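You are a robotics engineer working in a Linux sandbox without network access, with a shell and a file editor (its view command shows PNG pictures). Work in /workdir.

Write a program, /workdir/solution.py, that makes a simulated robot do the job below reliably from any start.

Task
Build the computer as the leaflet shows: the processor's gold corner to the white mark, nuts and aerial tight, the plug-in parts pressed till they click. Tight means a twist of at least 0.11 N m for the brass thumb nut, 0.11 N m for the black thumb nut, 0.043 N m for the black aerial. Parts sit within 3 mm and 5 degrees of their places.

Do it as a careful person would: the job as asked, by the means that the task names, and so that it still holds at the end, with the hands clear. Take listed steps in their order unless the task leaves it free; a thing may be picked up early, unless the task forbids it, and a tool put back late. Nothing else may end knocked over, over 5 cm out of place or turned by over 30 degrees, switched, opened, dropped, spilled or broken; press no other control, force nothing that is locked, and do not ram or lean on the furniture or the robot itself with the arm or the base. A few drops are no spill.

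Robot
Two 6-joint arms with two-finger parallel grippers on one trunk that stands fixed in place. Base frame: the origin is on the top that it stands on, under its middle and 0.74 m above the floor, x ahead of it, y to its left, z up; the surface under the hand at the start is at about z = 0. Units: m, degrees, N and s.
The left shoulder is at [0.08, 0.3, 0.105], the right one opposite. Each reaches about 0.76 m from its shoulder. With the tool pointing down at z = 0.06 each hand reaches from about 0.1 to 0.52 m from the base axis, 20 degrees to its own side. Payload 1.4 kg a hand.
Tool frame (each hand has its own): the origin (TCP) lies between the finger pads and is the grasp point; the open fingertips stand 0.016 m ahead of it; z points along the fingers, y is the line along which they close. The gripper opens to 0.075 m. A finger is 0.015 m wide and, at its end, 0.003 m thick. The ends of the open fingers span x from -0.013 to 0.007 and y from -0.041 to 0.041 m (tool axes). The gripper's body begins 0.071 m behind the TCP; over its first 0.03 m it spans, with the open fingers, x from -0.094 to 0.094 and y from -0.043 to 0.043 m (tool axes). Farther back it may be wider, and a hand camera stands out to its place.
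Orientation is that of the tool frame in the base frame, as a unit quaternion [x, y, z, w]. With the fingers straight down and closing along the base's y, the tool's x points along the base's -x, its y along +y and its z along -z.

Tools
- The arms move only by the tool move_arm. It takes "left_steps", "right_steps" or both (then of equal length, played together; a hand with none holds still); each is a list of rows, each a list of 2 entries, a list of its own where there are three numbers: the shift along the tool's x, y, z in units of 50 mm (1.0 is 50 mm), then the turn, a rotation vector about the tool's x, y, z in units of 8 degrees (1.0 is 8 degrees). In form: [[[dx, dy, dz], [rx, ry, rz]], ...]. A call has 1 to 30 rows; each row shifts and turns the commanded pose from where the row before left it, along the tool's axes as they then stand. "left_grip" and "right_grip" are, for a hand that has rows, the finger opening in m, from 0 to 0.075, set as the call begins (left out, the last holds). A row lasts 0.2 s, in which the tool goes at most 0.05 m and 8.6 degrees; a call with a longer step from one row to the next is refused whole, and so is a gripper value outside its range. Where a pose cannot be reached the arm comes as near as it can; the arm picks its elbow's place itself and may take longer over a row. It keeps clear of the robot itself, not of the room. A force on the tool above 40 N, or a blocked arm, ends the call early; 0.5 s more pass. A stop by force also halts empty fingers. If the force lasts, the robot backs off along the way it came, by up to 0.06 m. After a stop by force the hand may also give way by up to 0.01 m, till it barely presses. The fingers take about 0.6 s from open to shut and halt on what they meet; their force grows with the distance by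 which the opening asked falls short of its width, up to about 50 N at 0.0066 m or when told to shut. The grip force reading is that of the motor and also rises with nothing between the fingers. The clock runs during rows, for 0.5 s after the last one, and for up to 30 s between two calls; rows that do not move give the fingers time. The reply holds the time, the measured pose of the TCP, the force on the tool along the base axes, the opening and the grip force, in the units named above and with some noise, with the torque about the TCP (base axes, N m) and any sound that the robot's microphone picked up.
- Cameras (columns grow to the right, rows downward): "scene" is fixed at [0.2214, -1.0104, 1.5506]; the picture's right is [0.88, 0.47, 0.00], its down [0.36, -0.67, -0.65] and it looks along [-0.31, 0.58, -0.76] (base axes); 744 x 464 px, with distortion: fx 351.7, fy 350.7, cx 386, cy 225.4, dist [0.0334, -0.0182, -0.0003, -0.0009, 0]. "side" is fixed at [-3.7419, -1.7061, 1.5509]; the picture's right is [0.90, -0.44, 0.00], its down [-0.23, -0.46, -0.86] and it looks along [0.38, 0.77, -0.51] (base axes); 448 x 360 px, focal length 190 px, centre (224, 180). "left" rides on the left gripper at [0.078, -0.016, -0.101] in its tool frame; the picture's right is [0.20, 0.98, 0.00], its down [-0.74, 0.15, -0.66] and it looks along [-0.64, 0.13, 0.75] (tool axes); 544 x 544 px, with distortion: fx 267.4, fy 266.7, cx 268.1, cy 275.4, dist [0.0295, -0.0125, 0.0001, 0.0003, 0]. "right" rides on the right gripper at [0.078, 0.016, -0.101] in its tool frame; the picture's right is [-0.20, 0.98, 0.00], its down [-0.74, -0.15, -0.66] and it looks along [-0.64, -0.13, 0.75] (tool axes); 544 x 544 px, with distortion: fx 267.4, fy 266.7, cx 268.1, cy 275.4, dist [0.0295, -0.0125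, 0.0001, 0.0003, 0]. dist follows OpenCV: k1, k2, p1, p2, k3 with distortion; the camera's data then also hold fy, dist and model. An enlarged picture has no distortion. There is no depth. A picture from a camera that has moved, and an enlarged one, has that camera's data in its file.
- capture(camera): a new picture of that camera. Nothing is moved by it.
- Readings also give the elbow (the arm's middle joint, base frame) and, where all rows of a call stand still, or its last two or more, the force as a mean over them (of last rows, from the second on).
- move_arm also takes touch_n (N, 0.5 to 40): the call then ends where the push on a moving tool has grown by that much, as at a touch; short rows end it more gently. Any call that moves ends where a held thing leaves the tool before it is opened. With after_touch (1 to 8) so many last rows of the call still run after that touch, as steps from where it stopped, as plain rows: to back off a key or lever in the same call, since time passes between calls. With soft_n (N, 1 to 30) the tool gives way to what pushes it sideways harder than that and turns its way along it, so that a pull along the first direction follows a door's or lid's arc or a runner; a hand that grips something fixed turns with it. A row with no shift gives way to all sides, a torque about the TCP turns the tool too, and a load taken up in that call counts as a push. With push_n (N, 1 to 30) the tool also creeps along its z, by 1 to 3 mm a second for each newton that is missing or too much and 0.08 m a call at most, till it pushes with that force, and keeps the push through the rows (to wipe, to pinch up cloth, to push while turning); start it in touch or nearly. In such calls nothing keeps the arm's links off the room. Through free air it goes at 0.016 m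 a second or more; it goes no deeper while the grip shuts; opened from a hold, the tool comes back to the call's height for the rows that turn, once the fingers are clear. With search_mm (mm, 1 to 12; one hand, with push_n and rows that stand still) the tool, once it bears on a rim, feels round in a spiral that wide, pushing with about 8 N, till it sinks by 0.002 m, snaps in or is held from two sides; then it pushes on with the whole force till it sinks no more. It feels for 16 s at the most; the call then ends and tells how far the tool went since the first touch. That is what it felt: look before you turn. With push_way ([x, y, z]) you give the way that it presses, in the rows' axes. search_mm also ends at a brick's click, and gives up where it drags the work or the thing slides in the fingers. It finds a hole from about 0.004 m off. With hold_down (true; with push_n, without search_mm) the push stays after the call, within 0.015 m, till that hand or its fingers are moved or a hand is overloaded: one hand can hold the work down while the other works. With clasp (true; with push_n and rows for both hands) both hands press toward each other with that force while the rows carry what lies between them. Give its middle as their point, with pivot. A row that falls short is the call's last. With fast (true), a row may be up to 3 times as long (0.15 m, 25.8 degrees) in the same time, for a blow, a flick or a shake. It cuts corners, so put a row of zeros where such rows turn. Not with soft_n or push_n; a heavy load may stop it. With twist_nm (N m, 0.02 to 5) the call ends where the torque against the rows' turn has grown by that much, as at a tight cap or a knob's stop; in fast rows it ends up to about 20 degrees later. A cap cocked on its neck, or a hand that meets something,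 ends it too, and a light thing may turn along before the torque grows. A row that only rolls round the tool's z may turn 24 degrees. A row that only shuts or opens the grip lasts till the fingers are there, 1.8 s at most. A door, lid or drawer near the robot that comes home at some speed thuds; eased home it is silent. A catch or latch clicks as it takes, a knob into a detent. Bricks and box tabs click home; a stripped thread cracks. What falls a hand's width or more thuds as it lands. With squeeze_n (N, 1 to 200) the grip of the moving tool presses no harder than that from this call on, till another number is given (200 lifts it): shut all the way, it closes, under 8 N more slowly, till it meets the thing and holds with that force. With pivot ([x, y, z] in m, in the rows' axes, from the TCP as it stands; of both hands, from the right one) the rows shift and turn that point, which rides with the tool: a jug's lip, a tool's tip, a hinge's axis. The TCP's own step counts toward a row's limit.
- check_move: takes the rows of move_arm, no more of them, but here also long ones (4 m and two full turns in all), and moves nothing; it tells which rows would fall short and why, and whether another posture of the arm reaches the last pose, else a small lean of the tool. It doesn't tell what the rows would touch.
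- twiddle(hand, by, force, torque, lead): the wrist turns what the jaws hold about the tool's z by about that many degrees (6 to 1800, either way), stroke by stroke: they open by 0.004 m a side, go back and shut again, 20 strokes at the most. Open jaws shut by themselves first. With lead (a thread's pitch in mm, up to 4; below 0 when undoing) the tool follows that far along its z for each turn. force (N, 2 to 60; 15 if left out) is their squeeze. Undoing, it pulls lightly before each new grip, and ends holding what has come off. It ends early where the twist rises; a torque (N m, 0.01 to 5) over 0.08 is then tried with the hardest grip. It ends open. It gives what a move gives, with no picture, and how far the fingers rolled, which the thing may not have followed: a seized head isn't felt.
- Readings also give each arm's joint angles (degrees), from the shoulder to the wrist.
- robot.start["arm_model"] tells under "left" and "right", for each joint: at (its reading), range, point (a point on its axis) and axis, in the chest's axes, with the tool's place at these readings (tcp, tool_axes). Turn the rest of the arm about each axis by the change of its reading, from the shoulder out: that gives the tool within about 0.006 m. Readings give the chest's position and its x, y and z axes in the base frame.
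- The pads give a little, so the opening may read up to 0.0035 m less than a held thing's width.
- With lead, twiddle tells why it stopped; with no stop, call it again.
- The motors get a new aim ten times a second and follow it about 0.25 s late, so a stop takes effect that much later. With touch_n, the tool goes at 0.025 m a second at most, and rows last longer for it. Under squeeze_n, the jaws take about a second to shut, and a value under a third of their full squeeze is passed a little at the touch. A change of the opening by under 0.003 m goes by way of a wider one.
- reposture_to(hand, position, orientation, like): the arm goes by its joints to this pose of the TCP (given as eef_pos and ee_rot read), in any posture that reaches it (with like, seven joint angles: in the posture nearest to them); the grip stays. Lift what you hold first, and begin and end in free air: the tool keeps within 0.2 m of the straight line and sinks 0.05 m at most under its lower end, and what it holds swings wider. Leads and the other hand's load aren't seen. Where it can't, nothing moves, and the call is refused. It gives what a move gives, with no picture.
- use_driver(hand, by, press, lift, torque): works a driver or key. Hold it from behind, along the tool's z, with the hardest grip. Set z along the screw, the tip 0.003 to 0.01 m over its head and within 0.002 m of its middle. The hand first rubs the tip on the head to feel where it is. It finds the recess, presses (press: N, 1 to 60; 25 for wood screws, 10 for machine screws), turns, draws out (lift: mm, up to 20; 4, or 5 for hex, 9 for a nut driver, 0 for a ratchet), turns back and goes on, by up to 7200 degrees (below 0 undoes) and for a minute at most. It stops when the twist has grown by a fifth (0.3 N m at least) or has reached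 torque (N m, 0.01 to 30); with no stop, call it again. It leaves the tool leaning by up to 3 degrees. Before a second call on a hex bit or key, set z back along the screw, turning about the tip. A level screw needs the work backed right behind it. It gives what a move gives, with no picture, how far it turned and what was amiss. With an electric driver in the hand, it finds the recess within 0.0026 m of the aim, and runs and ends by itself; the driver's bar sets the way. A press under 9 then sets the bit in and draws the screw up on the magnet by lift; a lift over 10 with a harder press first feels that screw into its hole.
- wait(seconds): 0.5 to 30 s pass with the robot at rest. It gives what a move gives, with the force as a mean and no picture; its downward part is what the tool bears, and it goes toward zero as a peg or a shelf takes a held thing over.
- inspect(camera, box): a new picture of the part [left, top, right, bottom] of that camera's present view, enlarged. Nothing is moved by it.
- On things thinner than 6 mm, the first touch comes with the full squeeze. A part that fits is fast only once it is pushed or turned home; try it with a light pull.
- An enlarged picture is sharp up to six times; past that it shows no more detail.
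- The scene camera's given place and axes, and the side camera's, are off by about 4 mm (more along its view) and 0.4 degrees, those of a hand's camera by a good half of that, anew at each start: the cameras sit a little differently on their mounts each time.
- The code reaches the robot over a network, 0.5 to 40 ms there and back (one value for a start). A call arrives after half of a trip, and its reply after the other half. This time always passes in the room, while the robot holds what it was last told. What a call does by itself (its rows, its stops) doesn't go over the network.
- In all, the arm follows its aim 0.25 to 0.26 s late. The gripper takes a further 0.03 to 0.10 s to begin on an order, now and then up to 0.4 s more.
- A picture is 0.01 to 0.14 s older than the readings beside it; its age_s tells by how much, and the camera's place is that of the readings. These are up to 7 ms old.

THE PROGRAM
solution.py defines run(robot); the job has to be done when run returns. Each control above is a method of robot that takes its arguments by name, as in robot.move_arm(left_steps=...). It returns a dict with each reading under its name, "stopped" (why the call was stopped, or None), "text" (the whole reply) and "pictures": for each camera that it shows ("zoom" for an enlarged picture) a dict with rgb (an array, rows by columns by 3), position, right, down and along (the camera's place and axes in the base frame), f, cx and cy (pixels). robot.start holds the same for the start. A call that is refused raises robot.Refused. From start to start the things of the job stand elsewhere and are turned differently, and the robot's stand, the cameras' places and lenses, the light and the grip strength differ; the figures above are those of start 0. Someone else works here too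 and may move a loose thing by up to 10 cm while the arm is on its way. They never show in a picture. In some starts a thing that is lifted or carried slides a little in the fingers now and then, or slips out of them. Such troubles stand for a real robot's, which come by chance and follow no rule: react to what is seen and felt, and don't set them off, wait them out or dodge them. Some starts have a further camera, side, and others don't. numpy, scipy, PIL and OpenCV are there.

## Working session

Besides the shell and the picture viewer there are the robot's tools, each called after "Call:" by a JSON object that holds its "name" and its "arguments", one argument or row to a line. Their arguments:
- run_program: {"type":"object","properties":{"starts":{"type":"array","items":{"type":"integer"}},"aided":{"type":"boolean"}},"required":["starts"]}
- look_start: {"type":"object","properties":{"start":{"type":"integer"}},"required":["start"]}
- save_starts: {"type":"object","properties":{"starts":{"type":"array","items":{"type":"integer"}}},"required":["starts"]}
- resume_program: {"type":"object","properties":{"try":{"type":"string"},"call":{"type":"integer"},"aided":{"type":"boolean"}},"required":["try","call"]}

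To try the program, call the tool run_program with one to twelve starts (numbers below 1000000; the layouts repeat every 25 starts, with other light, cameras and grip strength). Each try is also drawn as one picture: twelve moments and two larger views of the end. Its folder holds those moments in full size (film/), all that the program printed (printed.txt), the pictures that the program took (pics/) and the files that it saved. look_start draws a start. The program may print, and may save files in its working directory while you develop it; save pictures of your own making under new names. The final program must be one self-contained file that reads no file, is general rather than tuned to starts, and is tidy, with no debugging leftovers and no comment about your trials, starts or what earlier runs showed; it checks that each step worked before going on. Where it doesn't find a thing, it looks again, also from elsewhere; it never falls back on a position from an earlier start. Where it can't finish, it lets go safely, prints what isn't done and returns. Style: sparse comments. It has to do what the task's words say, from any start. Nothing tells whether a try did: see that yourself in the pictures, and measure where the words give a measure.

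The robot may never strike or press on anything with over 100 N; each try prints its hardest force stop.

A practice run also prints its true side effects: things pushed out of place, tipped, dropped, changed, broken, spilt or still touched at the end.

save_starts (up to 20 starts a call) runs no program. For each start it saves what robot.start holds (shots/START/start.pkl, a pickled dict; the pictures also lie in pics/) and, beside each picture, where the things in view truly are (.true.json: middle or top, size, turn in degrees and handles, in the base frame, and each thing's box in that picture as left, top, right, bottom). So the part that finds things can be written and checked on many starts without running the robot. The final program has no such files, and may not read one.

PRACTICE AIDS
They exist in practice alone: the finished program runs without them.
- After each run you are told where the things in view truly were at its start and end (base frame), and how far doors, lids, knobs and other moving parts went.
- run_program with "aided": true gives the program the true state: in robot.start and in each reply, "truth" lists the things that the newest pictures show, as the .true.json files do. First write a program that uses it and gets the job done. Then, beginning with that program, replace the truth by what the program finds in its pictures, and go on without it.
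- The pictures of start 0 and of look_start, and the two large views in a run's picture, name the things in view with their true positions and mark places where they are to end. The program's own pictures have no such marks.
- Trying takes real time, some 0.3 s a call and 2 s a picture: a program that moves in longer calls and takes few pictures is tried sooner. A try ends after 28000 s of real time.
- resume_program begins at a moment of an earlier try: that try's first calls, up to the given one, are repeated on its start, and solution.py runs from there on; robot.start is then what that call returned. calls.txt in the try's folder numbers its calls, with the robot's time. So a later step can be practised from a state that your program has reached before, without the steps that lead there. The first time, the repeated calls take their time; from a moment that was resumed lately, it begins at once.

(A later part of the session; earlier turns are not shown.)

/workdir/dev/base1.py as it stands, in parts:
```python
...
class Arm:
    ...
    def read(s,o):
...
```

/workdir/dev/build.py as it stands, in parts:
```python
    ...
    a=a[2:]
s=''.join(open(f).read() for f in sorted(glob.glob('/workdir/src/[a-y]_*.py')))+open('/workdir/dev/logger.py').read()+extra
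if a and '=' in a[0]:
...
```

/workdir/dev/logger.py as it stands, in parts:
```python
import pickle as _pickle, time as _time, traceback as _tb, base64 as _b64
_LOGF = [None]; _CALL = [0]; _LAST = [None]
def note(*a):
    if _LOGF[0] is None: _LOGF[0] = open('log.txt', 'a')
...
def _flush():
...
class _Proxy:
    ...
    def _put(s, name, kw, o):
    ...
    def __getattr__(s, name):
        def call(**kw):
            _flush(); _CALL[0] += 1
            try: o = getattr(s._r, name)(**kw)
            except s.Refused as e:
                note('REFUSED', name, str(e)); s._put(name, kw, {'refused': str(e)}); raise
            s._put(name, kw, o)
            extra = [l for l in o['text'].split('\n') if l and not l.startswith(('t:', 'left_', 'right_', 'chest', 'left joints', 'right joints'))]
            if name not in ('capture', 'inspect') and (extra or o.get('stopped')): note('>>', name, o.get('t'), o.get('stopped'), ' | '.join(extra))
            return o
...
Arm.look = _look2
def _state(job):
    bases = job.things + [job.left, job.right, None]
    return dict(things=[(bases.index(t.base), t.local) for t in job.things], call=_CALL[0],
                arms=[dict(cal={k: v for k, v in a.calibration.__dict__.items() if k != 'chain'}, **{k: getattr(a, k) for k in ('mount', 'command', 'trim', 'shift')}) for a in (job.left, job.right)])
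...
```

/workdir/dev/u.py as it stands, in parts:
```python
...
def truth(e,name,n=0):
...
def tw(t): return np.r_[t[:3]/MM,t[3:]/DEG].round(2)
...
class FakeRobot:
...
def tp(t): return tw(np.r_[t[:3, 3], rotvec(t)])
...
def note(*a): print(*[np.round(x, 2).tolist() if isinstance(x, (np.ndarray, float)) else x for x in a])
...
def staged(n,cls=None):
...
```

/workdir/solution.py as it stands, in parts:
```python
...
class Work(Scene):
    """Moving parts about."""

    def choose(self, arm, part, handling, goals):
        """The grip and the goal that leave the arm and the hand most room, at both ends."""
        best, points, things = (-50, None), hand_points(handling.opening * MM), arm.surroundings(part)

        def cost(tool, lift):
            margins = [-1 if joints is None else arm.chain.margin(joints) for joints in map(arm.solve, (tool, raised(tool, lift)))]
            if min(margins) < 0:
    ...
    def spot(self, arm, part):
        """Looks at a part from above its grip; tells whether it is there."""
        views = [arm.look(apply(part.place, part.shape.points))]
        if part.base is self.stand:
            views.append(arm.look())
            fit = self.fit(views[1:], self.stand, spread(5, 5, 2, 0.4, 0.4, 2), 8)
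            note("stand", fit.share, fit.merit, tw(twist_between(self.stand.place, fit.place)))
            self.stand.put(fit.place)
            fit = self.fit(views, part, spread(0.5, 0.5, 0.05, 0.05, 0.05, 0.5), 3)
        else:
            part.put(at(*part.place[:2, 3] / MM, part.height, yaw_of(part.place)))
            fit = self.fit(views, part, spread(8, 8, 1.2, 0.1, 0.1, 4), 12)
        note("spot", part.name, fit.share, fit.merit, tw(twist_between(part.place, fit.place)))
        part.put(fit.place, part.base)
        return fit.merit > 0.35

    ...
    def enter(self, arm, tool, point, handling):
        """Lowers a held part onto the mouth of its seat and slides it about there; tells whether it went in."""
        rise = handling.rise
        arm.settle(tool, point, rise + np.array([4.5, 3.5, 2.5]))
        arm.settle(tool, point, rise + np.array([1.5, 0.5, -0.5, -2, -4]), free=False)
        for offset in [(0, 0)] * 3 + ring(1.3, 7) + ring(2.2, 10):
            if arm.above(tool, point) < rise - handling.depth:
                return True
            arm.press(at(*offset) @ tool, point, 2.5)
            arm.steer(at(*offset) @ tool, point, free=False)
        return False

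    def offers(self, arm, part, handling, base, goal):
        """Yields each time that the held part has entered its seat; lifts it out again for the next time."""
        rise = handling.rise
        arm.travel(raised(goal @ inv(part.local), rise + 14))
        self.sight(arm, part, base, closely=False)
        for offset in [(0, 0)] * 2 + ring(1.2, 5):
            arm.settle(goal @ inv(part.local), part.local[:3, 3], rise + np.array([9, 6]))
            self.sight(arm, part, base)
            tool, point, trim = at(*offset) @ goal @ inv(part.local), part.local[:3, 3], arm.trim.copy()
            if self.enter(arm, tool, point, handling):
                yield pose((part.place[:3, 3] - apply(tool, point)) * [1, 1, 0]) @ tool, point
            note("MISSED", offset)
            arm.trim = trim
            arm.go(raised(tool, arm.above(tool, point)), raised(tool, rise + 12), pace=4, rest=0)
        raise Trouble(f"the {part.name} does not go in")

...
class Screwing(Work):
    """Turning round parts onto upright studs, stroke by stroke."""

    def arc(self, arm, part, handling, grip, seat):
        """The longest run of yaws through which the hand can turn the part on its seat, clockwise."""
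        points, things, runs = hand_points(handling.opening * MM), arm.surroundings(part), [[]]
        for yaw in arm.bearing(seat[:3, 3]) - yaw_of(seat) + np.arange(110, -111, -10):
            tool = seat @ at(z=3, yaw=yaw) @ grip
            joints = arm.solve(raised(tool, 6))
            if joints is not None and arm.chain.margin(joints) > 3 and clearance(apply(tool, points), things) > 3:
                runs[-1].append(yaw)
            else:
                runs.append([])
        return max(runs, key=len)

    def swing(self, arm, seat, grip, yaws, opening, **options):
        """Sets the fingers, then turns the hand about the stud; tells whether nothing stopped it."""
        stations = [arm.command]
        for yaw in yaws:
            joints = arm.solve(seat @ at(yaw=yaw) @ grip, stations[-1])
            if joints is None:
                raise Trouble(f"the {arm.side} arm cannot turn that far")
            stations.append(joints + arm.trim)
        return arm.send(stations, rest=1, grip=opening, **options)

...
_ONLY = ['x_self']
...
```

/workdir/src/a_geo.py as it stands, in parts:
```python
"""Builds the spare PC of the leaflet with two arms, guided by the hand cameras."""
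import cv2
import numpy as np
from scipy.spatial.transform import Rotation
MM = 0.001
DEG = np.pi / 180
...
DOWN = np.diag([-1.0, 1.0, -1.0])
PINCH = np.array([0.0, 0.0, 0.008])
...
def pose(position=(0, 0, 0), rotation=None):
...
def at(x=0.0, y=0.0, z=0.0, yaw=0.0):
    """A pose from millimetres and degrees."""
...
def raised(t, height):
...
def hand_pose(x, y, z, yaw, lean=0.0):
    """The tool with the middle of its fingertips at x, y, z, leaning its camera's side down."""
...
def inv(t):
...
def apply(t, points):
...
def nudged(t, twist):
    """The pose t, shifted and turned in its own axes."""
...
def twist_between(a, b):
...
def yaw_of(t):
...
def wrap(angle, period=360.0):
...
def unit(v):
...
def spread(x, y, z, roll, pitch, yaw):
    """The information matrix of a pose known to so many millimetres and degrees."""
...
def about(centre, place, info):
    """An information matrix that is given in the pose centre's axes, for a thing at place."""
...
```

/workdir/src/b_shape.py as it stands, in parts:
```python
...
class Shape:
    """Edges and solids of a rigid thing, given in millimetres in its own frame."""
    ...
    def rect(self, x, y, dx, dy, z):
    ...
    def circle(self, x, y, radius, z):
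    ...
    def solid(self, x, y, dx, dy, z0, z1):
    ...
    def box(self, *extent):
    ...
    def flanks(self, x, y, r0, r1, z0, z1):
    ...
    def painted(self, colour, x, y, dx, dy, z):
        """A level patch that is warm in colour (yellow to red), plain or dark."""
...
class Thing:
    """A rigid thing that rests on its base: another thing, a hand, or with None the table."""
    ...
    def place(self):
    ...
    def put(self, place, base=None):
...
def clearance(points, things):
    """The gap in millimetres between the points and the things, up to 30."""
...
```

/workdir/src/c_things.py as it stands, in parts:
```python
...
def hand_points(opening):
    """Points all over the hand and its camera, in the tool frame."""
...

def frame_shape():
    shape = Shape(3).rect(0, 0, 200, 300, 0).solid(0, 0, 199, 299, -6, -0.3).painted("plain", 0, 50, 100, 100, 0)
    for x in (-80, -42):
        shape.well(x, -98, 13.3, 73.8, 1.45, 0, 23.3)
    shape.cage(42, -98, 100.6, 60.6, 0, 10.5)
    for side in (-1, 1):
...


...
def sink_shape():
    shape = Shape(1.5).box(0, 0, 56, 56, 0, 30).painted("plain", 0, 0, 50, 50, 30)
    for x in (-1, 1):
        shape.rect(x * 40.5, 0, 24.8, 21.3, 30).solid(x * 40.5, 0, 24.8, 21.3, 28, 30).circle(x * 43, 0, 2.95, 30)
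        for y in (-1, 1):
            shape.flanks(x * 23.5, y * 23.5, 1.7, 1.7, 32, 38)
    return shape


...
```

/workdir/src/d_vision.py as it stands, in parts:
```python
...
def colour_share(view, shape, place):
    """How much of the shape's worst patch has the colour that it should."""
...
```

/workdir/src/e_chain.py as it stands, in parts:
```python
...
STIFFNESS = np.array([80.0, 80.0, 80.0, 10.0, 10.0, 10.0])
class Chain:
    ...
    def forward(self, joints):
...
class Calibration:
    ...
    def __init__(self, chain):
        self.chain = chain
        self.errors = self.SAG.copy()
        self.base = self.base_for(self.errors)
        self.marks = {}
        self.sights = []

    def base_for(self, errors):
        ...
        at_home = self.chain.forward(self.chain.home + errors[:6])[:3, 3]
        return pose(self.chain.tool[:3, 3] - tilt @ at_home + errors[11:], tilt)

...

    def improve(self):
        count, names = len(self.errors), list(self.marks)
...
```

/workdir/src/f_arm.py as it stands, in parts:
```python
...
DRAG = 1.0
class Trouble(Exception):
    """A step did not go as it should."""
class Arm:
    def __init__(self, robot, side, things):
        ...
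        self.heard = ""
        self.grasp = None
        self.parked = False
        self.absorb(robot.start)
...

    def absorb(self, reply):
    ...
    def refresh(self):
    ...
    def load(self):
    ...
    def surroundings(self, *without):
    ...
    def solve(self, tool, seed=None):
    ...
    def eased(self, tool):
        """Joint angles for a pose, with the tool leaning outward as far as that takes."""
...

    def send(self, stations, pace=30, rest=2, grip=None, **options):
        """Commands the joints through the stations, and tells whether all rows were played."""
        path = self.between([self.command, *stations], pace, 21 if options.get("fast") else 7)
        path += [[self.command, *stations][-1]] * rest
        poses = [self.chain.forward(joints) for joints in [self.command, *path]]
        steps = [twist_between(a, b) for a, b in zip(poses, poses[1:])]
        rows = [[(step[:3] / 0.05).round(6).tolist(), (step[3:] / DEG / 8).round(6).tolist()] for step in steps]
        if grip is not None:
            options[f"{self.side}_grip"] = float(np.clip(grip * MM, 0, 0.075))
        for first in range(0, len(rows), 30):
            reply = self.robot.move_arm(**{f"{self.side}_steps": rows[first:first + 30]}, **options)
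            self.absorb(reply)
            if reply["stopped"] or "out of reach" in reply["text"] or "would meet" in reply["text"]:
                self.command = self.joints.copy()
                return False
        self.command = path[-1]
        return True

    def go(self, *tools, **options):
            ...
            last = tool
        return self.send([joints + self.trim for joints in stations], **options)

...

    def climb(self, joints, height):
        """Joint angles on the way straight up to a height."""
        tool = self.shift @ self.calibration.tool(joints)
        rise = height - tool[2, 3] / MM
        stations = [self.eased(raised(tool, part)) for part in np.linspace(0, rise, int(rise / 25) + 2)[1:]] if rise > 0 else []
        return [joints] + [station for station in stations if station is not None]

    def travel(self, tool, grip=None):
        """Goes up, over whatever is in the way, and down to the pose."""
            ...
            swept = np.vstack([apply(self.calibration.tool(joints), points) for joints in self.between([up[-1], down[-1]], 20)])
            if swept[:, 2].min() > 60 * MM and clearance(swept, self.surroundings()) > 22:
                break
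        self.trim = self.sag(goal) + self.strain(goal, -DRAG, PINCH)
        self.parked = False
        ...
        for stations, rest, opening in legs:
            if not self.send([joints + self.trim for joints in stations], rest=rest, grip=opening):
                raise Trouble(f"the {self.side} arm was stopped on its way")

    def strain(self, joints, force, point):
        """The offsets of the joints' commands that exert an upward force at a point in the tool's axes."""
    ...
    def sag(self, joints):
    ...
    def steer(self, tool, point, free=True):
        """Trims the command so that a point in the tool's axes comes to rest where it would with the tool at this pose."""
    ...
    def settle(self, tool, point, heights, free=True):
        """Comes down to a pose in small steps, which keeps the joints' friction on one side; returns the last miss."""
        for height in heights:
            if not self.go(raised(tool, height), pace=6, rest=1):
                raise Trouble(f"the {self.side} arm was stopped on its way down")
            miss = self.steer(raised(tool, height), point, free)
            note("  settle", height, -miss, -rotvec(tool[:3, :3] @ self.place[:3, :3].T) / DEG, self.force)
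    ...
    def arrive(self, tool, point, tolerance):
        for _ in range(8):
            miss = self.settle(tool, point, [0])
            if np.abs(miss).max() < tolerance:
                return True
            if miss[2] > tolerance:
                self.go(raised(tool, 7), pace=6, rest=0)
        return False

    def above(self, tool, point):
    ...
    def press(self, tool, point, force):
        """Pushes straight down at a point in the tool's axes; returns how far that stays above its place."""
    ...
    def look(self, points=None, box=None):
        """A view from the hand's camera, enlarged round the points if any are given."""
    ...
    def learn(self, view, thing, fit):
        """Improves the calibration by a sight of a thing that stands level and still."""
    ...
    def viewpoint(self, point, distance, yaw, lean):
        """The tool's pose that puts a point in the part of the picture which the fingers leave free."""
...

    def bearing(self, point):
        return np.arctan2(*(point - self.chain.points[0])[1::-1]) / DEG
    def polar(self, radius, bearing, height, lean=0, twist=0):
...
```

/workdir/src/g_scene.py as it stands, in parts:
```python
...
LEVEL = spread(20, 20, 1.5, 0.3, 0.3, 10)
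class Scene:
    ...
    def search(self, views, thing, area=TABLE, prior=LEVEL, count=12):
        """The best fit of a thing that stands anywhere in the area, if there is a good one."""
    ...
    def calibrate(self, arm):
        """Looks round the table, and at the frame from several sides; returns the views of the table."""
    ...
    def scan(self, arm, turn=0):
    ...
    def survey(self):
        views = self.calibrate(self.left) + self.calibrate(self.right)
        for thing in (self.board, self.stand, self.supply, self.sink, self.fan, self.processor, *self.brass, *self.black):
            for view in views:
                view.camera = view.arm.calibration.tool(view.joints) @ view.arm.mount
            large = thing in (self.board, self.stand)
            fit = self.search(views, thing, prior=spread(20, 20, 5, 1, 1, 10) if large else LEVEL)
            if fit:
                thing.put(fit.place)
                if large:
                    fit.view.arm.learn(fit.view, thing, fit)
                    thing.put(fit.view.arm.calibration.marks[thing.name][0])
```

```bash
cd /workdir && cp -r src tmp/src_017 && python - <<'E'
def sub(f,a,b):
    s=open(f).read(); assert a in s,(f,a); open(f,'w').write(s.replace(a,b,1))
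sub('src/c_things.py','''    shape = Shape(1.5).box(0, 0, 56, 56, 0, 30).painted("plain", 0, 0, 50, 50, 30)
    for x in (-1, 1):
        shape.rect(x * 40.5, 0, 24.8, 21.3, 30).solid(x * 40.5, 0, 24.8, 21.3, 28, 30).circle(x * 43, 0, 2.95, 30)
        for y in (-1, 1):
            shape.flanks(x * 23.5, y * 23.5, 1.7, 1.7, 32, 38)
''','''    shape = Shape(1.5).box(0, 0, 56, 56.3, 2, 32).painted("plain", 0, 0, 50, 50, 32)
    for x in (-1, 1):
        shape.rect(x * 40.5, 0, 24.8, 21.3, 32).solid(x * 40.5, 0, 24.8, 21.3, 28, 32).circle(x * 43, 0, 3, 32)
        for y in (-1, 1):
            shape.flanks(x * 23.5, y * 23.5, 1.7, 1.7, 33, 38)
''')
sub('src/c_things.py','''def frame_shape():''','''def support_shape(part):
    """The block or rest on which a part lies."""
    side = min(np.ptp(part.shape.points[:, 0]) / MM + 24, 150)
    return Shape(20).box(0, 0, side, side, 0, part.height - 2)


def frame_shape():''')
sub('src/e_chain.py','''        self.errors = self.SAG.copy()
''','''        self.errors = self.SAG.copy()
        self.origin = np.eye(4)
''')
sub('src/e_chain.py','return pose(self.chain.tool[:3, 3] - tilt @ at_home + errors[11:], tilt)','return self.origin @ pose(self.chain.tool[:3, 3] - tilt @ at_home + errors[11:], tilt)')
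sub('src/e_chain.py','''    def improve(self):''','''    def agree(self, name, place):
        """Takes over the other arm's idea of where a thing stands."""
        self.origin = place @ inv(self.marks[name][0]) @ self.origin
        self.marks[name][:2] = place, place
        self.base = self.base_for(self.errors)

    def improve(self):''')

# arm
sub('src/f_arm.py','''        self.grasp = None
''','')
sub('src/f_arm.py','''    def send(self, stations, pace=30, rest=2, grip=None, **options):
        """Commands the joints through the stations, and tells whether all rows were played."""
        path = self.between([self.command, *stations], pace, 21 if options.get("fast") else 7)
        path += [[self.command, *stations][-1]] * rest
        poses = [self.chain.forward(joints) for joints in [self.command, *path]]
        steps = [twist_between(a, b) for a, b in zip(poses, poses[1:])]
        rows = [[(step[:3] / 0.05).round(6).tolist(), (step[3:] / DEG / 8).round(6).tolist()] for step in steps]
        if grip is not None:
            options[f"{self.side}_grip"] = float(np.clip(grip * MM, 0, 0.075))
        for first in range(0, len(rows), 30):
            reply = self.robot.move_arm(**{f"{self.side}_steps": rows[first:first + 30]}, **options)
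            self.absorb(reply)
            if reply["stopped"] or "out of reach" in reply["text"] or "would meet" in reply["text"]:
                self.command = self.joints.copy()
                return False
        self.command = path[-1]
        return True
''','''    def rows(self, path):
        poses = [self.chain.forward(joints) for joints in [self.command, *path]]
        steps = [twist_between(a, b) for a, b in zip(poses, poses[1:])]
        return {f"{self.side}_steps": [[(step[:3] / 0.05).round(6).tolist(), (step[3:] / DEG / 8).round(6).tolist()] for step in steps]}

    def allows(self, path):
        """Whether the arm stays clear of the robot itself at these joint angles."""
        return "would meet" not in self.robot.check_move(**self.rows(path))["text"]

    def send(self, stations, pace=30, rest=2, grip=None, **options):
        """Commands the joints through the stations."""
        path = self.between([self.command, *stations], pace, 21 if options.get("fast") else 7)
        path += [[self.command, *stations][-1]] * rest
        if grip is not None:
            options[f"{self.side}_grip"] = float(np.clip(grip * MM, 0, 0.075))
        for first in range(0, len(path), 30):
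            reply = self.robot.move_arm(**self.rows(path[first:first + 30]), **options)
            self.command = path[first:first + 30][-1]
            self.absorb(reply)
            halted = reply["stopped"] or "out of reach" in reply["text"]
            if halted:
                self.regain()
            for part in self.load():
                if self.opening < 3 * MM or (halted and self.opening < self.span / 2):
                    part.base = part.local = None
                    raise Trouble(f"the {part.name} slipped out of the fingers")
            if halted:
                raise Trouble(f"the {self.side} arm was stopped")

    def regain(self):
        """Makes the commanded pose known again after a stop."""
        self.command, reading = self.joints, self.chain.forward(self.joints)
        with contextlib.suppress(self.robot.Refused):
            self.absorb(self.robot.reposture_to(hand=self.side, position=reading[:3, 3].tolist(),
                                                orientation=Rotation.from_matrix(reading[:3, :3]).as_quat().tolist(),
                                                like=np.insert(self.joints / DEG, 2, 0).tolist()))
'''.replace('self.opening < 3 * MM or (halted and self.opening < self.span / 2)','self.opening < 3 * MM'))
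sub('src/a_geo.py','import cv2\n','import contextlib\n\nimport cv2\n')
sub('src/f_arm.py','        return self.send([joints + self.trim for joints in stations], **options)','        self.send([joints + self.trim for joints in stations], **options)')
sub('src/f_arm.py','''        """Joint angles on the way straight up to a height."""
        tool = self.shift @ self.calibration.tool(joints)
        rise = height - tool[2, 3] / MM
        stations = [self.eased(raised(tool, part)) for part in np.linspace(0, rise, int(rise / 25) + 2)[1:]] if rise > 0 else []
        return [joints] + [station for station in stations if station is not None]
''','''        """Joint angles on the way up to a height, which bends away from the arm's own foot."""
        tool, stations = self.shift @ self.calibration.tool(joints), [joints]
        start, outward = tool[2, 3] / MM, (tool[:2, 3] - self.chain.points[0, :2]) / MM
        if start < height:
            for level in np.linspace(start, height, int((height - start) / 20) + 2)[1:]:
                aside = np.clip(2 * (level - max(start, 60)), 0, max(190 - np.linalg.norm(outward), 0))
                stations.append(self.eased(at(*unit(outward) * aside, level - start) @ tool))
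        return [station for station in stations if station is not None]
''')
sub('src/f_arm.py','''            if not self.send([joints + self.trim for joints in stations], rest=rest, grip=opening):
                raise Trouble(f"the {self.side} arm was stopped on its way")
''','''            self.send([joints + self.trim for joints in stations], rest=rest, grip=opening)
''')
sub('src/f_arm.py','''            if not self.go(raised(tool, height), pace=6, rest=1):
                raise Trouble(f"the {self.side} arm was stopped on its way down")
''','''            self.go(raised(tool, height), pace=6, rest=1)
''')
sub('src/f_arm.py','''        for _ in range(8):
            miss = self.settle(tool, point, [0])
            if np.abs(miss).max() < tolerance:
                return True
            if miss[2] > tolerance:
                self.go(raised(tool, 7), pace=6, rest=0)
        return False
''','''        """Comes to rest at a pose, as nearly as it can; returns the miss."""
        miss = self.settle(tool, point, [0])
        for _ in range(7):
            if np.abs(miss).max() < tolerance:
                break
            if miss[2] > tolerance:
                self.go(raised(tool, 7), pace=6, rest=0)
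            miss = self.settle(tool, point, [0])
        return np.abs(miss).max()
''')
sub('src/f_arm.py','''            if swept[:, 2].min() > 60 * MM and clearance(swept, self.surroundings()) > 22:
                break
''','''            if (swept[:, 2].min() > 60 * MM and clearance(swept, self.surroundings()) > 22
                    and self.allows(self.between([up[-1], down[-1]], 40, 15))):
                break
''')
sub('src/f_arm.py','''    def bearing(self, point):''','''    def radius(self, point):
        return np.linalg.norm((point - self.chain.points[0])[:2]) / MM

    def bearing(self, point):''')

# scene
sub('src/g_scene.py','''        views = self.calibrate(self.left) + self.calibrate(self.right)
        for thing in (self.board, self.stand, self.supply, self.sink, self.fan, self.processor, *self.brass, *self.black):
            for view in views:
                view.camera = view.arm.calibration.tool(view.joints) @ view.arm.mount
            large = thing in (self.board, self.stand)
            fit = self.search(views, thing, prior=spread(20, 20, 5, 1, 1, 10) if large else LEVEL)
            if fit:
                thing.put(fit.place)
                if large:
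                    fit.view.arm.learn(fit.view, thing, fit)
                    thing.put(fit.view.arm.calibration.marks[thing.name][0])
''','''        views = self.calibrate(self.left) + self.calibrate(self.right)
        self.left.calibration.agree(self.frame.name, self.frame.place)
        for thing in (self.board, self.stand, self.supply, self.sink, self.fan, self.processor, *self.brass, *self.black):
            for view in views:
                view.camera = view.arm.calibration.tool(view.joints) @ view.arm.mount
            large = thing in (self.board, self.stand)
            fit = self.search(views, thing, prior=spread(20, 20, 5, 1, 1, 10) if large else LEVEL)
            if fit:
                thing.put(fit.place)
                if large:
                    fit.view.arm.learn(fit.view, thing, fit)
                    thing.put(fit.view.arm.calibration.marks[thing.name][0])
            note("found", thing.name, fit and fit.merit, fit and tp(thing.place))

    def find(self, arm, thing):
        """Looks for a thing that is not where it was: nearby from several sides, then all over the table."""
        point = (arm if thing.place is None else thing).place[:3, 3] * [1, 1, 0]
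        thing.base = thing.local = None

        def looks():
            for twist, ahead in ((0, 0), (45, -50), (-45, -50), (0, 70)):
                aim = arm.polar(np.clip(arm.radius(point) + ahead, 150, 400), arm.bearing(point), 0)[:3, 3]
                arm.travel(arm.viewpoint(aim, 290, arm.bearing(point) + twist, 0), grip=75)
                yield [arm.look()]
            for turn in (0, 12):
                yield self.scan(arm, turn)

        for views in looks():
            fit = self.search(views, thing)
            note("find", thing.name, fit and fit.merit, fit and tp(fit.place))
            if fit and (fit.merit > 0.55 or len(views) > 1):
                return thing.put(fit.place)
        raise Trouble(f"the {thing.name} is not to be seen")
''')
E
cat > src/h_work.py <<'E'


# ---------------------------------------------------------------- picking and placing

INWARD_LEANS = (0, -12, -24, -36, -42)


def ring(radius, count):
    return [(radius * np.cos(angle), radius * np.sin(angle)) for angle in np.arange(count) * 2 * np.pi / count]


@dataclasses.dataclass
class Handling:
    """How a part is gripped and fitted, in millimetres and degrees."""

    width: float
    point: tuple  # between the fingertips, in the part's frame
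    yaws: tuple
    leans: tuple
    rise: float  # how far above its seat it first meets the mouth
    depth: float = 3.0  # how much lower it is surely in
    room: float = 10.0  # how much wider the fingers open
    lift: float = 20.0  # frees it from where it stood
    tolerance: float = 1.8
    clicks: bool = False
    twist: float = 0.0  # N m to which it is tightened

    @property
    def opening(self):
        return min(self.width + self.room, 75)

    def grips(self):
        return [hand_pose(*self.point, yaw, lean) for lean in self.leans for yaw in self.yaws]


class Work(Scene):
    """Moving parts about."""

    def __init__(self, robot):
        super().__init__(robot)
        self.grasp = self.origin = None

    def choose(self, arm, part, handling, goals=()):
        """The grip and the goal that leave the arm and the hand most room at both ends, if any will do."""
        points, things, choices = hand_points(handling.opening * MM), arm.surroundings(part), []

        def cost(tool, lift):
            margin = min(-1 if joints is None else arm.chain.margin(joints) for joints in map(arm.solve, (tool, raised(tool, lift))))
            if margin < 0:
                return np.inf
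            return 6 / (0.1 + margin) + 6 / (0.3 + min(clearance(apply(raised(tool, up), points), things) for up in (0, lift)))

        for grip in handling.grips():
            start = 8 * (1 + grip[2, 2]) + cost(part.place @ grip, handling.lift + 5)
            if start < np.inf:
                ends = [(cost(goal @ grip, handling.rise + 12), goal) for goal in goals] or [(0, None)]
                end, goal = min(ends, key=lambda pair: pair[0])
                choices.append((start + end, grip, goal))
        for total, grip, goal in sorted(choices, key=lambda choice: choice[0]):
            tool = part.place @ grip
            spare = 2 if handling.leans is INWARD_LEANS else 8
            nearer = arm.solve(at(*unit(arm.chain.points[0, :2] - tool[:2, 3]) * spare) @ tool)
            if total < (45 if part.base else 18) and nearer is not None and arm.allows(arm.climb(nearer, 110)):
                note("choose", part.name, total, tp(grip @ pose(PINCH) @ inv(pose(rotation=DOWN))), [round(clearance(apply(t @ grip, points), things), 1) for t in (part.place, goal) if t is not None], (arm.solve(part.place @ grip) / DEG).round())
                return grip, goal
        return None

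    def spot(self, arm, part):
        """Looks at a part from above its grip; tells whether it is there."""
        views = [arm.look(apply(part.place, part.shape.points))]
        if part.base is None:
            part.put(at(*part.place[:2, 3] / MM, part.height, yaw_of(part.place)))
            fit = self.fit(views, part, spread(8, 8, 1.2, 0.1, 0.1, 4), 12)
            if colour_share(views[0], part.shape, fit.place) < 0.4:
                note("COLOUR", fit.merit)
                return False
        else:
            views.insert(0, arm.look())
            if not self.align(arm, views, part.base):
                return False
            stocked = part.base is self.stand
            fit = self.fit(views, part, spread(0.5, 0.5, 0.05, 0.05, 0.05, 0.5) if stocked else spread(3, 3, 2, 1, 1, 3), 3 if stocked else 8)
        note("spot", part.name, fit.share, fit.merit, tw(twist_between(part.place, fit.place)))
        if fit.merit > 0.36:
            part.put(fit.place, part.base)
        return fit.merit > 0.36

    def grab(self, arm, part, handling, grip):
        """Lifts a part; tells whether it was there."""
        top = part.shape.points[:, 2].max() / MM - handling.point[2] + 8
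        arm.travel(raised(part.place @ grip, max(40, top + 15)), grip=handling.opening)
        if not self.spot(arm, part):
            return False
        tool = part.place @ grip
        heights = [top + 7, *np.linspace(top + 3, 2, int(top / 12) + 2)]
        heights = [height for height in heights if arm.solve(raised(tool, height + 3)) is not None]
        if not heights:
            raise Trouble(f"the {part.name} is out of reach")
        way = arm.climb(arm.solve(raised(tool, heights[0] + 3)), arm.place[2, 3] / MM - 5, straight=True)
        arm.send([joints + arm.trim for joints in way[::-1]], pace=12, rest=0)
        arm.settle(tool, PINCH, heights)
        if arm.arrive(tool, PINCH, handling.tolerance) > 3:
            raise Trouble(f"something is in the way at the {part.name}")
        arm.grip(0, squeeze_n=200)
        slide = twist_between(tool, arm.place)
        note("shut", arm.opening / MM, tw(slide))
        if not -4 < arm.opening / MM - handling.width < 2:
            raise Trouble(f"the fingers missed the {part.name}")
        if part.base is None and part.height > 5:
            self.things.append(Thing("support", support_shape(part), local=raised(part.place, -part.height)))
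        self.origin = inv(arm.shift) @ part.place, part.base
        part.base, part.local = arm, inv(nudged(grip, slide * [1, 0, 1, 0, 1, 0]))
        self.grasp = part.local
        arm.trim += arm.sag(arm.joints) + arm.strain(arm.joints, 2 * DRAG, PINCH)
        arm.settle(tool, part.local[:3, 3], np.array([0.25, 1]) * handling.lift)
        return True

    def lay(self, arm, part, handling, place, base=None):
        """Sets the held part down."""
        tool, point = place @ inv(part.local), part.local[:3, 3]
        arm.travel(raised(tool, handling.lift + 8))
        arm.settle(tool, point, handling.lift + np.array([4, 2, 0]))
        arm.settle(tool, point, np.arange(handling.lift - 5, -10, -4), free=False)
        self.release(arm, part, handling, base)

    def fetch(self, arm, part, handling):
        """Takes a part that cannot be gripped as it has to be to a free spot."""
        handling = dataclasses.replace(handling, leans=INWARD_LEANS)
        choice = None if part.base else self.choose(arm, part, handling)
        if choice is None:
            raise Trouble(f"there is no way to grip the {part.name}")
        grip, things = choice[0], arm.surroundings(part)
        points = np.vstack([part.shape.points, apply(grip, hand_points(handling.opening * MM))])
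        spots = [at(*arm.polar(radius, bearing, 0)[:2, 3] / MM, 0, bearing - yaw_of(grip))
                 for radius in (215, 250, 190) for bearing in sorted(range(-60, 61, 10), key=abs)]
        spot = max(spots, key=lambda place: clearance(apply(place, points), things))
        note("fetch", tp(spot), clearance(apply(spot, points), things))
        if not self.grab(arm, part, handling, grip):
            return False
        self.lay(arm, part, handling, spot)
        part.height = 0
        return True

    def pick(self, arm, part, handling, goals=()):
        """Picks a part up, wherever it has got to; returns the goal that suits the grip."""
        (self.right if arm is self.left else self.left).park()
        there = part.place is not None
        for _ in range(5):
            if not there:
                self.find(arm, self.stand if part.base is self.stand else part)
            choice = self.choose(arm, part, handling, goals)
            there = self.grab(arm, part, handling, choice[0]) if choice else self.fetch(arm, part, handling)
            if choice and there:
                return choice[1]
        raise Trouble(f"the {part.name} could not be picked up")

    def align(self, arm, views, base):
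        """Corrects the hand's pose by where the first of the views shows base; tells whether it does."""
        fits = [self.fit(views[:1], base, about(arm.place, base.place, spread(*doubt)), reach, arm.shift @ base.place)
                for doubt, reach in (((3, 3, 2, 0.3, 0.3, 1), 7), ((8, 8, 2, 0.3, 0.3, 1), 18))]
        fit = fits[int(fits[1].merit > fits[0].merit + 0.03)]
        before = arm.place
        if fit.merit > 0.47:
            arm.shift = base.place @ inv(fit.place) @ arm.shift
            arm.refresh()
            for view in views:
                view.camera = arm.place @ arm.mount
        note("base", fits[0].merit, fits[1].merit, tw(twist_between(before, arm.place)))
        return fit.merit > 0.47

    def sight(self, arm, part, base):
        """Finds out where the hand is above base, and how it holds the part, which may have slid in the fingers."""
        views = [arm.look()]
        outline = views[0].outline(part.shape, part.place)[0]
        if len(outline) and part is not self.board:
            views.append(arm.look(apply(part.place, outline)))
        self.align(arm, views, base)
        held, slid = (self.fit(views, part, about(arm.place @ pose(PINCH), part.place, spread(*doubt)), reach, arm.place @ self.grasp)
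                      for doubt, reach in (((1, 0.3, 1, 0.1, 0.1, 0.3), 4), ((5, 0.3, 5, 0.3, 6, 0.3), 12)))
        note("held", held.merit, tw(twist_between(inv(part.local), inv(held.place) @ arm.place)), slid.merit, tw(twist_between(inv(part.local), inv(slid.place) @ arm.place)))
        if slid.merit > held.merit + 0.15:
            note("SLID")
            held, self.grasp = slid, inv(arm.place) @ slid.place
        part.put(held.place, arm)

    def enter(self, arm, tool, point, handling):
        """Lowers a held part onto the mouth of its seat and slides it about there; tells whether it went in."""
        rise = handling.rise
        arm.settle(tool, point, rise + np.array([4.5, 3.5, 2.5]))
        arm.settle(tool, point, rise + np.array([1.5, 0.5, -0.5, -2, -4]), free=False)
        for offset in [(0, 0)] * 3 + ring(1.3, 7) + ring(2.2, 10):
            if arm.above(tool, point) < rise - handling.depth:
                return True
            arm.press(at(*offset) @ tool, point, 2.5)
            arm.steer(at(*offset) @ tool, point, free=False)
        return arm.above(tool, point) < rise - handling.depth

    def offers(self, arm, part, handling, base, goal):
        """Yields each time that the held part has entered its seat; lifts it out again for the next time."""
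        rise = handling.rise
        arm.travel(raised(goal @ inv(part.local), rise + 16))
        self.sight(arm, part, base)
        for offset in [(0, 0)] * 2 + ring(1.2, 5):
            arm.settle(goal @ inv(part.local), part.local[:3, 3], rise + np.array([9, 6]))
            self.sight(arm, part, base)
            tool, point, trim = at(*offset) @ goal @ inv(part.local), part.local[:3, 3], arm.trim.copy()
            truth(self, part)
            if self.enter(arm, tool, point, handling):
                yield pose((part.place[:3, 3] - apply(tool, point)) * [1, 1, 0]) @ tool, point
            note("MISSED", offset)
            arm.trim = trim
            arm.go(raised(tool, arm.above(tool, point)), raised(tool, rise + 12), pace=4, rest=0)
        raise Trouble(f"the {part.name} does not go in")

    def withdraw(self, arm, opening):
        arm.send([arm.joints], pace=8, rest=0)
        arm.grip(opening, squeeze_n=200)
        arm.trim = arm.strain(arm.joints, DRAG, PINCH)
        arm.send([joints + arm.trim for joints in arm.climb(arm.joints, arm.place[2, 3] / MM + 40, straight=True)[1:]], pace=10)

    def release(self, arm, part, handling, base):
        part.put(part.place, base)
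        self.withdraw(arm, handling.opening)

    def sits(self, arm, part, goal, tilt=0.2):
        """Looks at a part that the hand has left; tells whether it is in its place."""
        views = [arm.look(), arm.look(apply(part.place, part.shape.points))]
        self.align(arm, views, part.base)
        fit = self.fit(views, part, spread(1.5, 1.5, 0.7, tilt, tilt, 1), 4, goal)
        part.put(fit.place, part.base)
        miss = twist_between(goal, part.place)
        note("check", part.name, fit.merit, tw(miss))
        truth(self, part)
        return fit.merit > 0.3 and np.linalg.norm(miss[:3]) < 3 * MM and np.linalg.norm(miss[3:]) < 3 * DEG

    def mount(self, arm, part, handling, base, seats):
        """Fits a part into one of its seats on base."""
        goal = self.pick(arm, part, handling, [base.place @ seat for seat in seats])
        arm.heard = ""
        for tool, point in self.offers(arm, part, handling, base, goal):
            arm.settle(tool, point, np.r_[np.arange(arm.above(tool, point) - 4, 0, -4), -1], free=False)
            for force in (4, 4, 7, 10, 13, 16, 19) if handling.clicks else getattr(self, "forces", (4, 4, 7)):
                height = arm.press(tool, point, force)
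                if "snap" in arm.heard:
                    break
            arm.press(tool, point, 0)
            if "snap" in arm.heard if handling.clicks else height < 1.5:
                break
        self.release(arm, part, handling, base)
        if not self.sits(arm, part, goal, 0.2 if handling.clicks else 1.0):
            note("DOUBT")
            if not handling.clicks:
                raise Trouble(f"the {part.name} does not sit right")
            print(f"The {part.name} has clicked in, but may sit askew.")

    def let_go(self, arm, part, handling):
        """Frees the hand after trouble: what it holds goes back where it came from, or else straight down."""
        if part.base is arm:
            with contextlib.suppress(Trouble):
                return self.lay(arm, part, handling, *self.origin)
        if part.base is arm:
            with contextlib.suppress(Trouble):
                arm.settle(arm.place, part.local[:3, 3], -np.arange(4, arm.place[2, 3] / MM, 4), free=False)
        with contextlib.suppress(Trouble):
            if part.base is arm:
                part.put(part.place)
            self.withdraw(arm, max(handling.opening, arm.opening / MM))
E
cat > src/i_screw.py <<'E'


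# ---------------------------------------------------------------- screwing

PITCH = 0.7
LIGHT_SQUEEZE = 14


class Screwing(Work):
    """Turning round parts onto upright studs, stroke by stroke."""

    def arc(self, arm, part, handling, grip, seat):
        """The longest run of yaws through which the hand can turn the part on its seat, clockwise."""
        points, things, runs = hand_points(handling.opening * MM), arm.surroundings(part), [[]]
        for yaw in arm.bearing(seat[:3, 3]) - yaw_of(seat) + np.arange(110, -111, -10):
            tool = seat @ at(z=2, yaw=yaw) @ grip
            joints = arm.solve(raised(tool, 6))
            if joints is not None and arm.chain.margin(joints) > 3 and clearance(apply(tool, points), things) > 3:
                runs[-1].append(yaw)
            else:
                runs.append([])
        return max(runs, key=len)

    def swing(self, arm, level, grip, yaw, **options):
        """Sets the fingers, then turns the hand about the stud to a yaw; returns how far clockwise that was."""
        ahead = arm.bearing(level[:3, 3]) - yaw_of(level)
        start = ahead + wrap(yaw_of(inv(level) @ arm.place @ inv(grip)) - ahead)
        stations = [arm.command]
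        for between in np.linspace(start, yaw, int(abs(start - yaw) / 18) + 2)[1:]:
            joints = arm.solve(level @ at(yaw=between) @ grip, stations[-1])
            if joints is None:
                raise Trouble(f"the {arm.side} arm cannot turn that far")
            stations.append(joints + arm.trim)
        arm.send(stations, rest=1, fast=True, **options)
        return start - yaw

    def tighten(self, arm, handling, level, grip, yaws):
        """Tries the part with the hardest grip, in small steps while it resists; tells whether it is tight."""
        def effort():
            by_lag = 0.87 * STIFFNESS[5] * (arm.command - arm.joints)[5]
            return (by_lag - arm.torque @ arm.place[:3, 2]) / 2 / -grip[2, 2]

        idle, twists = [], []
        for yaw in yaws[0] - np.array([3, 5]):
            self.swing(arm, level, grip, yaw)
            idle.append(effort())
        for yaw in np.arange(yaws[0] - 9, yaws[-1], -4):
            self.swing(arm, level, grip, yaw, opening=0, squeeze_n=200)
            twists.append(effort() - np.mean(idle))
            if len(twists) > 2 and (min(twists[-2:]) > handling.twist or np.mean(twists[-3:]) < 0.06):
                break
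            if "crack" in arm.heard: break
        note("tighten", np.array(idle), np.array(twists), arm.opening / MM)
        if arm.opening / MM < handling.width / 2:
            raise Trouble("there is nothing on the stud")
        return min(twists[-2:]) > handling.twist

    def run_down(self, arm, part, handling, seat, grip, yaws):
        """Turns a part that has been set on its stud, with a grip that slips before the thread is strained."""
        height, turned, tried = np.clip((inv(seat) @ part.place)[2, 3] / MM, 1, 5), 0, 360
        shut_trim = open_trim = arm.trim
        while turned < 12 * 360:
            level = raised(seat, max(height - PITCH * turned / 360, 1.5))
            arm.trim = shut_trim
            turned += self.swing(arm, raised(level, -2 * (turned < 360)), grip, yaws[-1], opening=0, squeeze_n=LIGHT_SQUEEZE)
            miss = arm.steer(level @ at(yaw=yaws[-1]) @ grip, PINCH, free=False)
            note("  stroke", turned, -miss, arm.opening / MM, arm.force, arm.torque @ arm.place[:3, 2])
            shut_trim, arm.trim = arm.trim, open_trim
            self.swing(arm, level, grip, yaws[0], opening=handling.opening, squeeze_n=200)
            miss = arm.steer(level @ at(yaw=yaws[0]) @ grip, PINCH)
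            note("  back", -miss)
            if np.abs(miss).max() > 2:
                arm.arrive(level @ at(yaw=yaws[0]) @ grip, PINCH, 2)
            open_trim = arm.trim
            if turned < 400 or turned > tried + 300: arm.look(apply(part.place, part.shape.points)); truth(self, part, round(turned))
            if turned > tried + 300:
                tried = turned
                if self.tighten(arm, handling, level, grip, yaws):
                    return
        raise Trouble(f"the {part.name} does not get tight")

    def screw(self, arm, part, handling, base, seats):
        """Sets a part on its stud, unless it is there already, and tightens it."""
        seat = base.place @ seats[0]
        arcs = {lean: self.arc(arm, part, handling, hand_pose(*handling.point, 0, lean), seat) for lean in handling.leans}
        note("arcs", [(round(a[0]), round(a[-1])) if a else None for a in arcs.values()])
        lean = max(arcs, key=lambda lean: len(arcs[lean]) + 30 * np.cos(lean * DEG))
        grip, yaws = hand_pose(*handling.point, 0, lean), arcs[lean]
        if len(yaws) < 4:
            raise Trouble(f"there is no room to turn the {part.name}")
        goal = seat @ at(yaw=yaws[len(yaws) // 3])
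        if part.base is base:
            arm.travel(raised(goal @ grip, 45), grip=handling.opening)
            self.align(arm, [arm.look()], base)
            arm.settle(goal @ grip, PINCH, [height for height in (25, 20, 12, 6, 3) if arm.solve(raised(goal @ grip, height)) is not None])
        else:
            self.pick(arm, part, dataclasses.replace(handling, leans=(lean,)))
            self.grasp = part.local = part.local @ at(yaw=yaw_of(inv(part.local)))
            for tool, point in self.offers(arm, part, handling, base, goal):
                arm.settle(tool, point, np.r_[np.arange(arm.above(tool, point) - 3, 0, -3), 0], free=False)
                if arm.press(tool, point, 2.5) < handling.rise - 5:
                    break
            part.put(part.place, base)
            arm.look(apply(part.place, part.shape.points)); truth(self, part)
        self.run_down(arm, part, handling, seat, grip, yaws)
        part.put(seat, base)
        self.withdraw(arm, handling.opening)
        if not self.sits(arm, part, seat):
            note("DOUBT")
            print(f"The {part.name} is tight, but may not be all the way down.")
E
sed -i 's/def swing(self, arm, level, grip, yaw, \*\*options)/def swing(self, arm, level, grip, yaw, opening=None, **options)/; s/arm.send(stations, rest=1, fast=True, \*\*options)/arm.send(stations, rest=1, grip=opening, fast=True, **options)/' src/i_screw.py
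cat > src/j_job.py <<'E'


# ---------------------------------------------------------------- the job

ALL_ROUND = tuple(range(0, 360, 15))
BOARD = Handling(23.7, (72, 8, 14), (-90,), (0,), rise=14)
NUT = Handling(21, (0, 0, 14.5), ALL_ROUND, (8, 14, 20, 26, 32), rise=12.7, room=9, twist=0.25)
PROCESSOR = Handling(38, (0, 0, 7.7), (0, 180), (0, 4), rise=2.5, depth=1.2, tolerance=0.8)
SINK = Handling(56, (0, 0, 23), (0, 180), (-8, 0, 8, 16), rise=17, room=14)
SUPPLY = Handling(54.5, (0, 0, 34), (0, 180), (-8, 0, 8, 16), rise=9.5, room=14)
FAN = Handling(55.7, (0, 0, 10.5), (0, 90, 180, 270), (0, 8), rise=7.5, clicks=True)
MEMORY = Handling(6.2, (0, 0, 29), (0,), (8, 16, 24), rise=6, depth=1.5, lift=26, clicks=True)
DISK = Handling(70, (0, 0, 70), (0,), (20, 27, 34), rise=22.3, lift=24, clicks=True)
CARD = Handling(9.7, (-4.05, 0, 50), (90,), (10, 16, 22, 28), rise=9.15, depth=2, lift=18, clicks=True)
STICK = Handling(17, (0, 0, 42), (0,), (30, 36, 42), rise=9.3, depth=1.3, lift=16, clicks=True)
AERIAL = Handling(9.4, (0, 0, 72), ALL_ROUND, (26, 32, 38, 44), rise=11, lift=16, twist=0.14)


class Job(Screwing):
    def steps(self):
        """The leaflet's steps: a name, the arm, the part, its handling, what it goes onto and its seats there."""
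        left, right, frame, board = self.left, self.right, self.frame, self.board

        def handiest(nuts):
            return max((nut for nut in nuts if nut.base is None), key=lambda nut: 0 if nut.place is None else right.radius(nut.place[:3, 3]))

        return {
            "main board": lambda: (left, board, BOARD, frame, [at(0, 55, 11.6)]),
            "brass nut A": lambda: (right, handiest(self.brass), NUT, board, [at(-77, 77)]),
            "brass nut B": lambda: (right, handiest(self.brass), NUT, board, [at(77, -77)]),
            "processor": lambda: (left, self.processor, PROCESSOR, board, [at(0, 28, 5.3)]),
            "heat sink": lambda: (left, self.sink, SINK, board, [at(0, 28, 9.3, yaw) for yaw in (0, 180)]),
            "far black nut": lambda: (right, handiest(self.black), NUT, board, [at(43, 28, 41.3)]),
            "near black nut": lambda: (right, handiest(self.black), NUT, board, [at(-43, 28, 41.3)]),
            "power supply": lambda: (right, self.supply, SUPPLY, frame, [at(42, -98, 1)]),
            "fan": lambda: (left, self.fan, FAN, board, [at(0, 28, 41.3, yaw) for yaw in (0, 90, 180, 270)]),
            "first memory stick": lambda: (right, self.memory[0], MEMORY, board, [at(3.2, -30)]),
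            "second memory stick": lambda: (right, self.memory[1], MEMORY, board, [at(3.2, -55)]),
            "first disk": lambda: (right, self.disks[0], DISK, frame, [at(-42, -98, 1)]),
            "second disk": lambda: (right, self.disks[1], DISK, frame, [at(-80, -98, 1)]),
            "network card": lambda: (right, self.card, CARD, board, [at(-76, 8)]),
            "boot stick": lambda: (right, self.stick, STICK, board, [at(72, 30, 23.5)]),
            "aerial": lambda: (right, self.aerial, AERIAL, board, [at(72, -2, 28)]),
        }

    def perform(self, arm, part, handling, base, seats):
        for last in (False, False, True):
            try:
                return (self.screw if handling.twist else self.mount)(arm, part, handling, base, seats)
            except Trouble as trouble:
                note("RETRY", str(trouble))
                self.let_go(arm, part, handling)
                if last:
                    raise
                print(f"Trying again, as {trouble}.")

    def park(self):
        for arm in (self.left, self.right):
            with contextlib.suppress(Trouble):
                arm.park()


def run(robot):
    job = Job(robot)
    steps = job.steps()
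    undone = list(steps)
    try:
        job.survey()
        for name, step in steps.items():
            job.perform(*step())
            undone.remove(name)
    except (Trouble, robot.Refused) as trouble:
        print(f"Stopped, as {trouble}. Not done: {', '.join(undone)}.")
    else:
        print("The computer is built.")
    job.park()
E
python - <<'E'
def sub(f,a,b):
    s=open(f).read(); assert a in s,(f,a); open(f,'w').write(s.replace(a,b,1))
sub('src/a_geo.py','import contextlib\n','import contextlib\nimport dataclasses\n')
sub('src/f_arm.py','def climb(self, joints, height):','def climb(self, joints, height, straight=False):')
sub('src/f_arm.py','aside = np.clip(','aside = 0 if straight else np.clip(')
sub('src/f_arm.py','which bends away','which unless straight bends away')
s=open('dev/logger.py').read()
a=s.index('def _state(job)')
s=s[:a]+'''def truth(job, part, tag=''):
    c = [t for t in job.left.robot.last.get('truth') or [] if all(w in t['name'] for w in part.name.split())]
    if c:
        t = min(c, key=lambda t: np.linalg.norm(t['centre'][:2] - part.place[:2, 3]))
        note('TRUE', tag, np.array(t['centre']) / MM, 'yaw', t['yaw'], 'tilt', t.get('tilt'), np.array(t['foot_top_z']) / MM, {k: v for k, v in t.items() if k not in ('name', 'centre', 'yaw', 'tilt', 'foot_top_z', 'box', 'size')} or '')
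_steps = Job.steps
def _steps2(job):
    out = _steps(job)
    only = _ONLY.get(round(float(job.left.robot.start['pictures']['scene']['position'][0]), 4), _ONLY.get(None)) if isinstance(_ONLY, dict) else _ONLY
    for n in only or []:
        if n.startswith('x_'): globals()[n](job)
    only = [n for n in only or [] if not n.startswith('x_')]
    if only: out = {m: out[m] for n in only for m in out if n.replace('_', ' ') in m}
    def wrapped(name, step):
        def go():
            note('=====', name, _TIME[0]); return step()
        return go
    return {k: wrapped(k, v) for k, v in out.items()}
Job.steps = _steps2
_run = run
def run(robot):
    t0 = _time.process_time(); p = _Proxy(robot)
    try: _run(p)
    except Exception: note(_tb.format_exc()); print(_tb.format_exc()[-200:])
    note('===== end', _TIME[0]); _flush()
'''
s=s.replace("_LAST = [None]\n","_LAST = [None]; _TIME = [0]\n",1).replace("            s._put(name, kw, o)\n            extra","            s._put(name, kw, o); _TIME[0] = o.get('t', _TIME[0])\n            extra").replace("if name not in ('capture', 'inspect') and","if name not in ('capture', 'inspect', 'check_move') and")
open('dev/logger.py','w').write(s)
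E
cat > dev/t_choose.py <<'E'
from u import *
import u,time,sys
FakeRobot.check_move=lambda s,**k:{'text':''}
u.note=lambda *a:print(' '.join(str(np.round(x,1).tolist() if isinstance(x,(np.ndarray,float)) else x) for x in (a[1:3]+a[4:5] if a[0]=='choose' else a[1:])).replace(', ',','),end=' | ')
for n in map(int,sys.argv[1:]):
    job=staged(n); t=time.time(); print(n,end=': ')
    class Done(Exception): pass
    def pick(arm,part,handling,goals=()):
        if part.place is not None and not job.choose(arm,part,handling,goals): print('NONE',part.name,end=' | ')
        raise Done
    job.pick=pick
    for name,step in job.steps().items():
        arm,part,h,base,seats=step()
        try: job.perform(arm,part,h,base,seats)
        except Done: part.put(base.place@seats[0],base)
    print(round(time.time()-t))
E
cd dev && python t_choose.py 0 6 7 11
```

```text
0: main board 2.0 [30.0,18.4] | [(164,-36),(154,-26),(144,-16),(144,-16),(144,-16)] | NONE brass nut | [(147,27),(147,27),(127,27),(127,37),(127,37)] | processor 3.2 [30.0,2.1] | heat sink 1.0 [30.0,22.7] | [None,None,(89,9),(109,-11),(109,-11)] | black nut 1.2 [30.0] | [(117,-3),(137,-23),(137,-23),(137,-23),(137,-23)] | black nut 0.7 [30.0] | power supply 1.2 [28.8,16.6] | fan 1.9 [27.5,5.1] | memory stick 3.7 [2.2,10.8] | memory stick 5.5 [1.2,8.4] | disk 1.4 [17.1,30.0] | disk 1.5 [30.0,13.7] | network card 2.0 [7.9,12.5] | boot stick 3.1 [15.7,15.5] | [(74,14),(94,-6),(104,-16),(104,-16)] | aerial 2.0 [30.0] | 5
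6: main board 1.8 [30.0,18.4] | [(164,-36),(154,-26),(144,-16),(144,-16),(144,-16)] | [(147,27),(147,27),(127,27),(127,37),(127,37)] | processor 3.3 [30.0,2.1] | heat sink 1.0 [30.0,22.7] | [None,None,(89,9),(109,-11),(109,-11)] | [(117,-3),(137,-23),(137,-23),(137,-23),(137,-23)] | power supply 1.6 [10.4,16.6] | fan 1.9 [30.0,5.1] | memory stick 3.7 [2.2,10.8] | memory stick 5.5 [1.2,8.4] | disk 1.4 [17.1,30.0] | disk 1.6 [30.0,13.7] | network card 2.0 [7.9,12.5] | boot stick 3.0 [15.7,15.5] | [(74,14),(94,-6),(104,-16),(104,-16)] | aerial 2.0 [30.0] | 6
7: main board 1.7 [30.0,18.4] | [(164,-36),(154,-26),(144,-16),(144,-16),(144,-16)] | [(147,27),(147,27),(127,27),(127,37),(127,37)] | processor 3.3 [30.0,2.1] | heat sink 1.6 [9.2,23.3] | [None,None,(89,9),(109,-11),(109,-11)] | black nut 1.2 [30.0] | [(117,-3),(137,-23),(137,-23),(137,-23),(137,-23)] | power supply 1.1 [30.0,16.6] | fan 1.9 [30.0,5.1] | memory stick 3.7 [2.2,10.8] | memory stick 5.5 [1.2,8.4] | disk 1.4 [17.1,30.0] | disk 1.6 [30.0,13.7] | network card 2.7 [7.9,12.5] | boot stick 3.0 [15.7,15.5] | [(74,14),(94,-6),(104,-16),(104,-16)] | aerial 2.0 [30.0] | 5
11: main board 1.8 [30.0,18.4] | [(164,-36),(154,-26),(144,-16),(144,-16),(144,-16)] | [(147,27),(147,27),(127,27),(127,37),(127,37)] | processor 3.2 [30.0,2.1] | [None,None,(89,9),(109,-11),(109,-11)] | [(117,-3),(137,-23),(137,-23),(137,-23),(137,-23)] | power supply 1.2 [30.0,16.6] | fan 1.9 [30.0,5.1] | memory stick 3.7 [2.2,10.8] | memory stick 5.5 [1.2,8.4] | disk 1.4 [17.1,30.0] | disk 1.6 [30.0,13.7] | network card 2.0 [7.9,12.5] | boot stick 3.0 [15.7,15.5] | [(74,14),(94,-6),(104,-16),(104,-16)] | aerial 2.0 [30.0] | 5
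```

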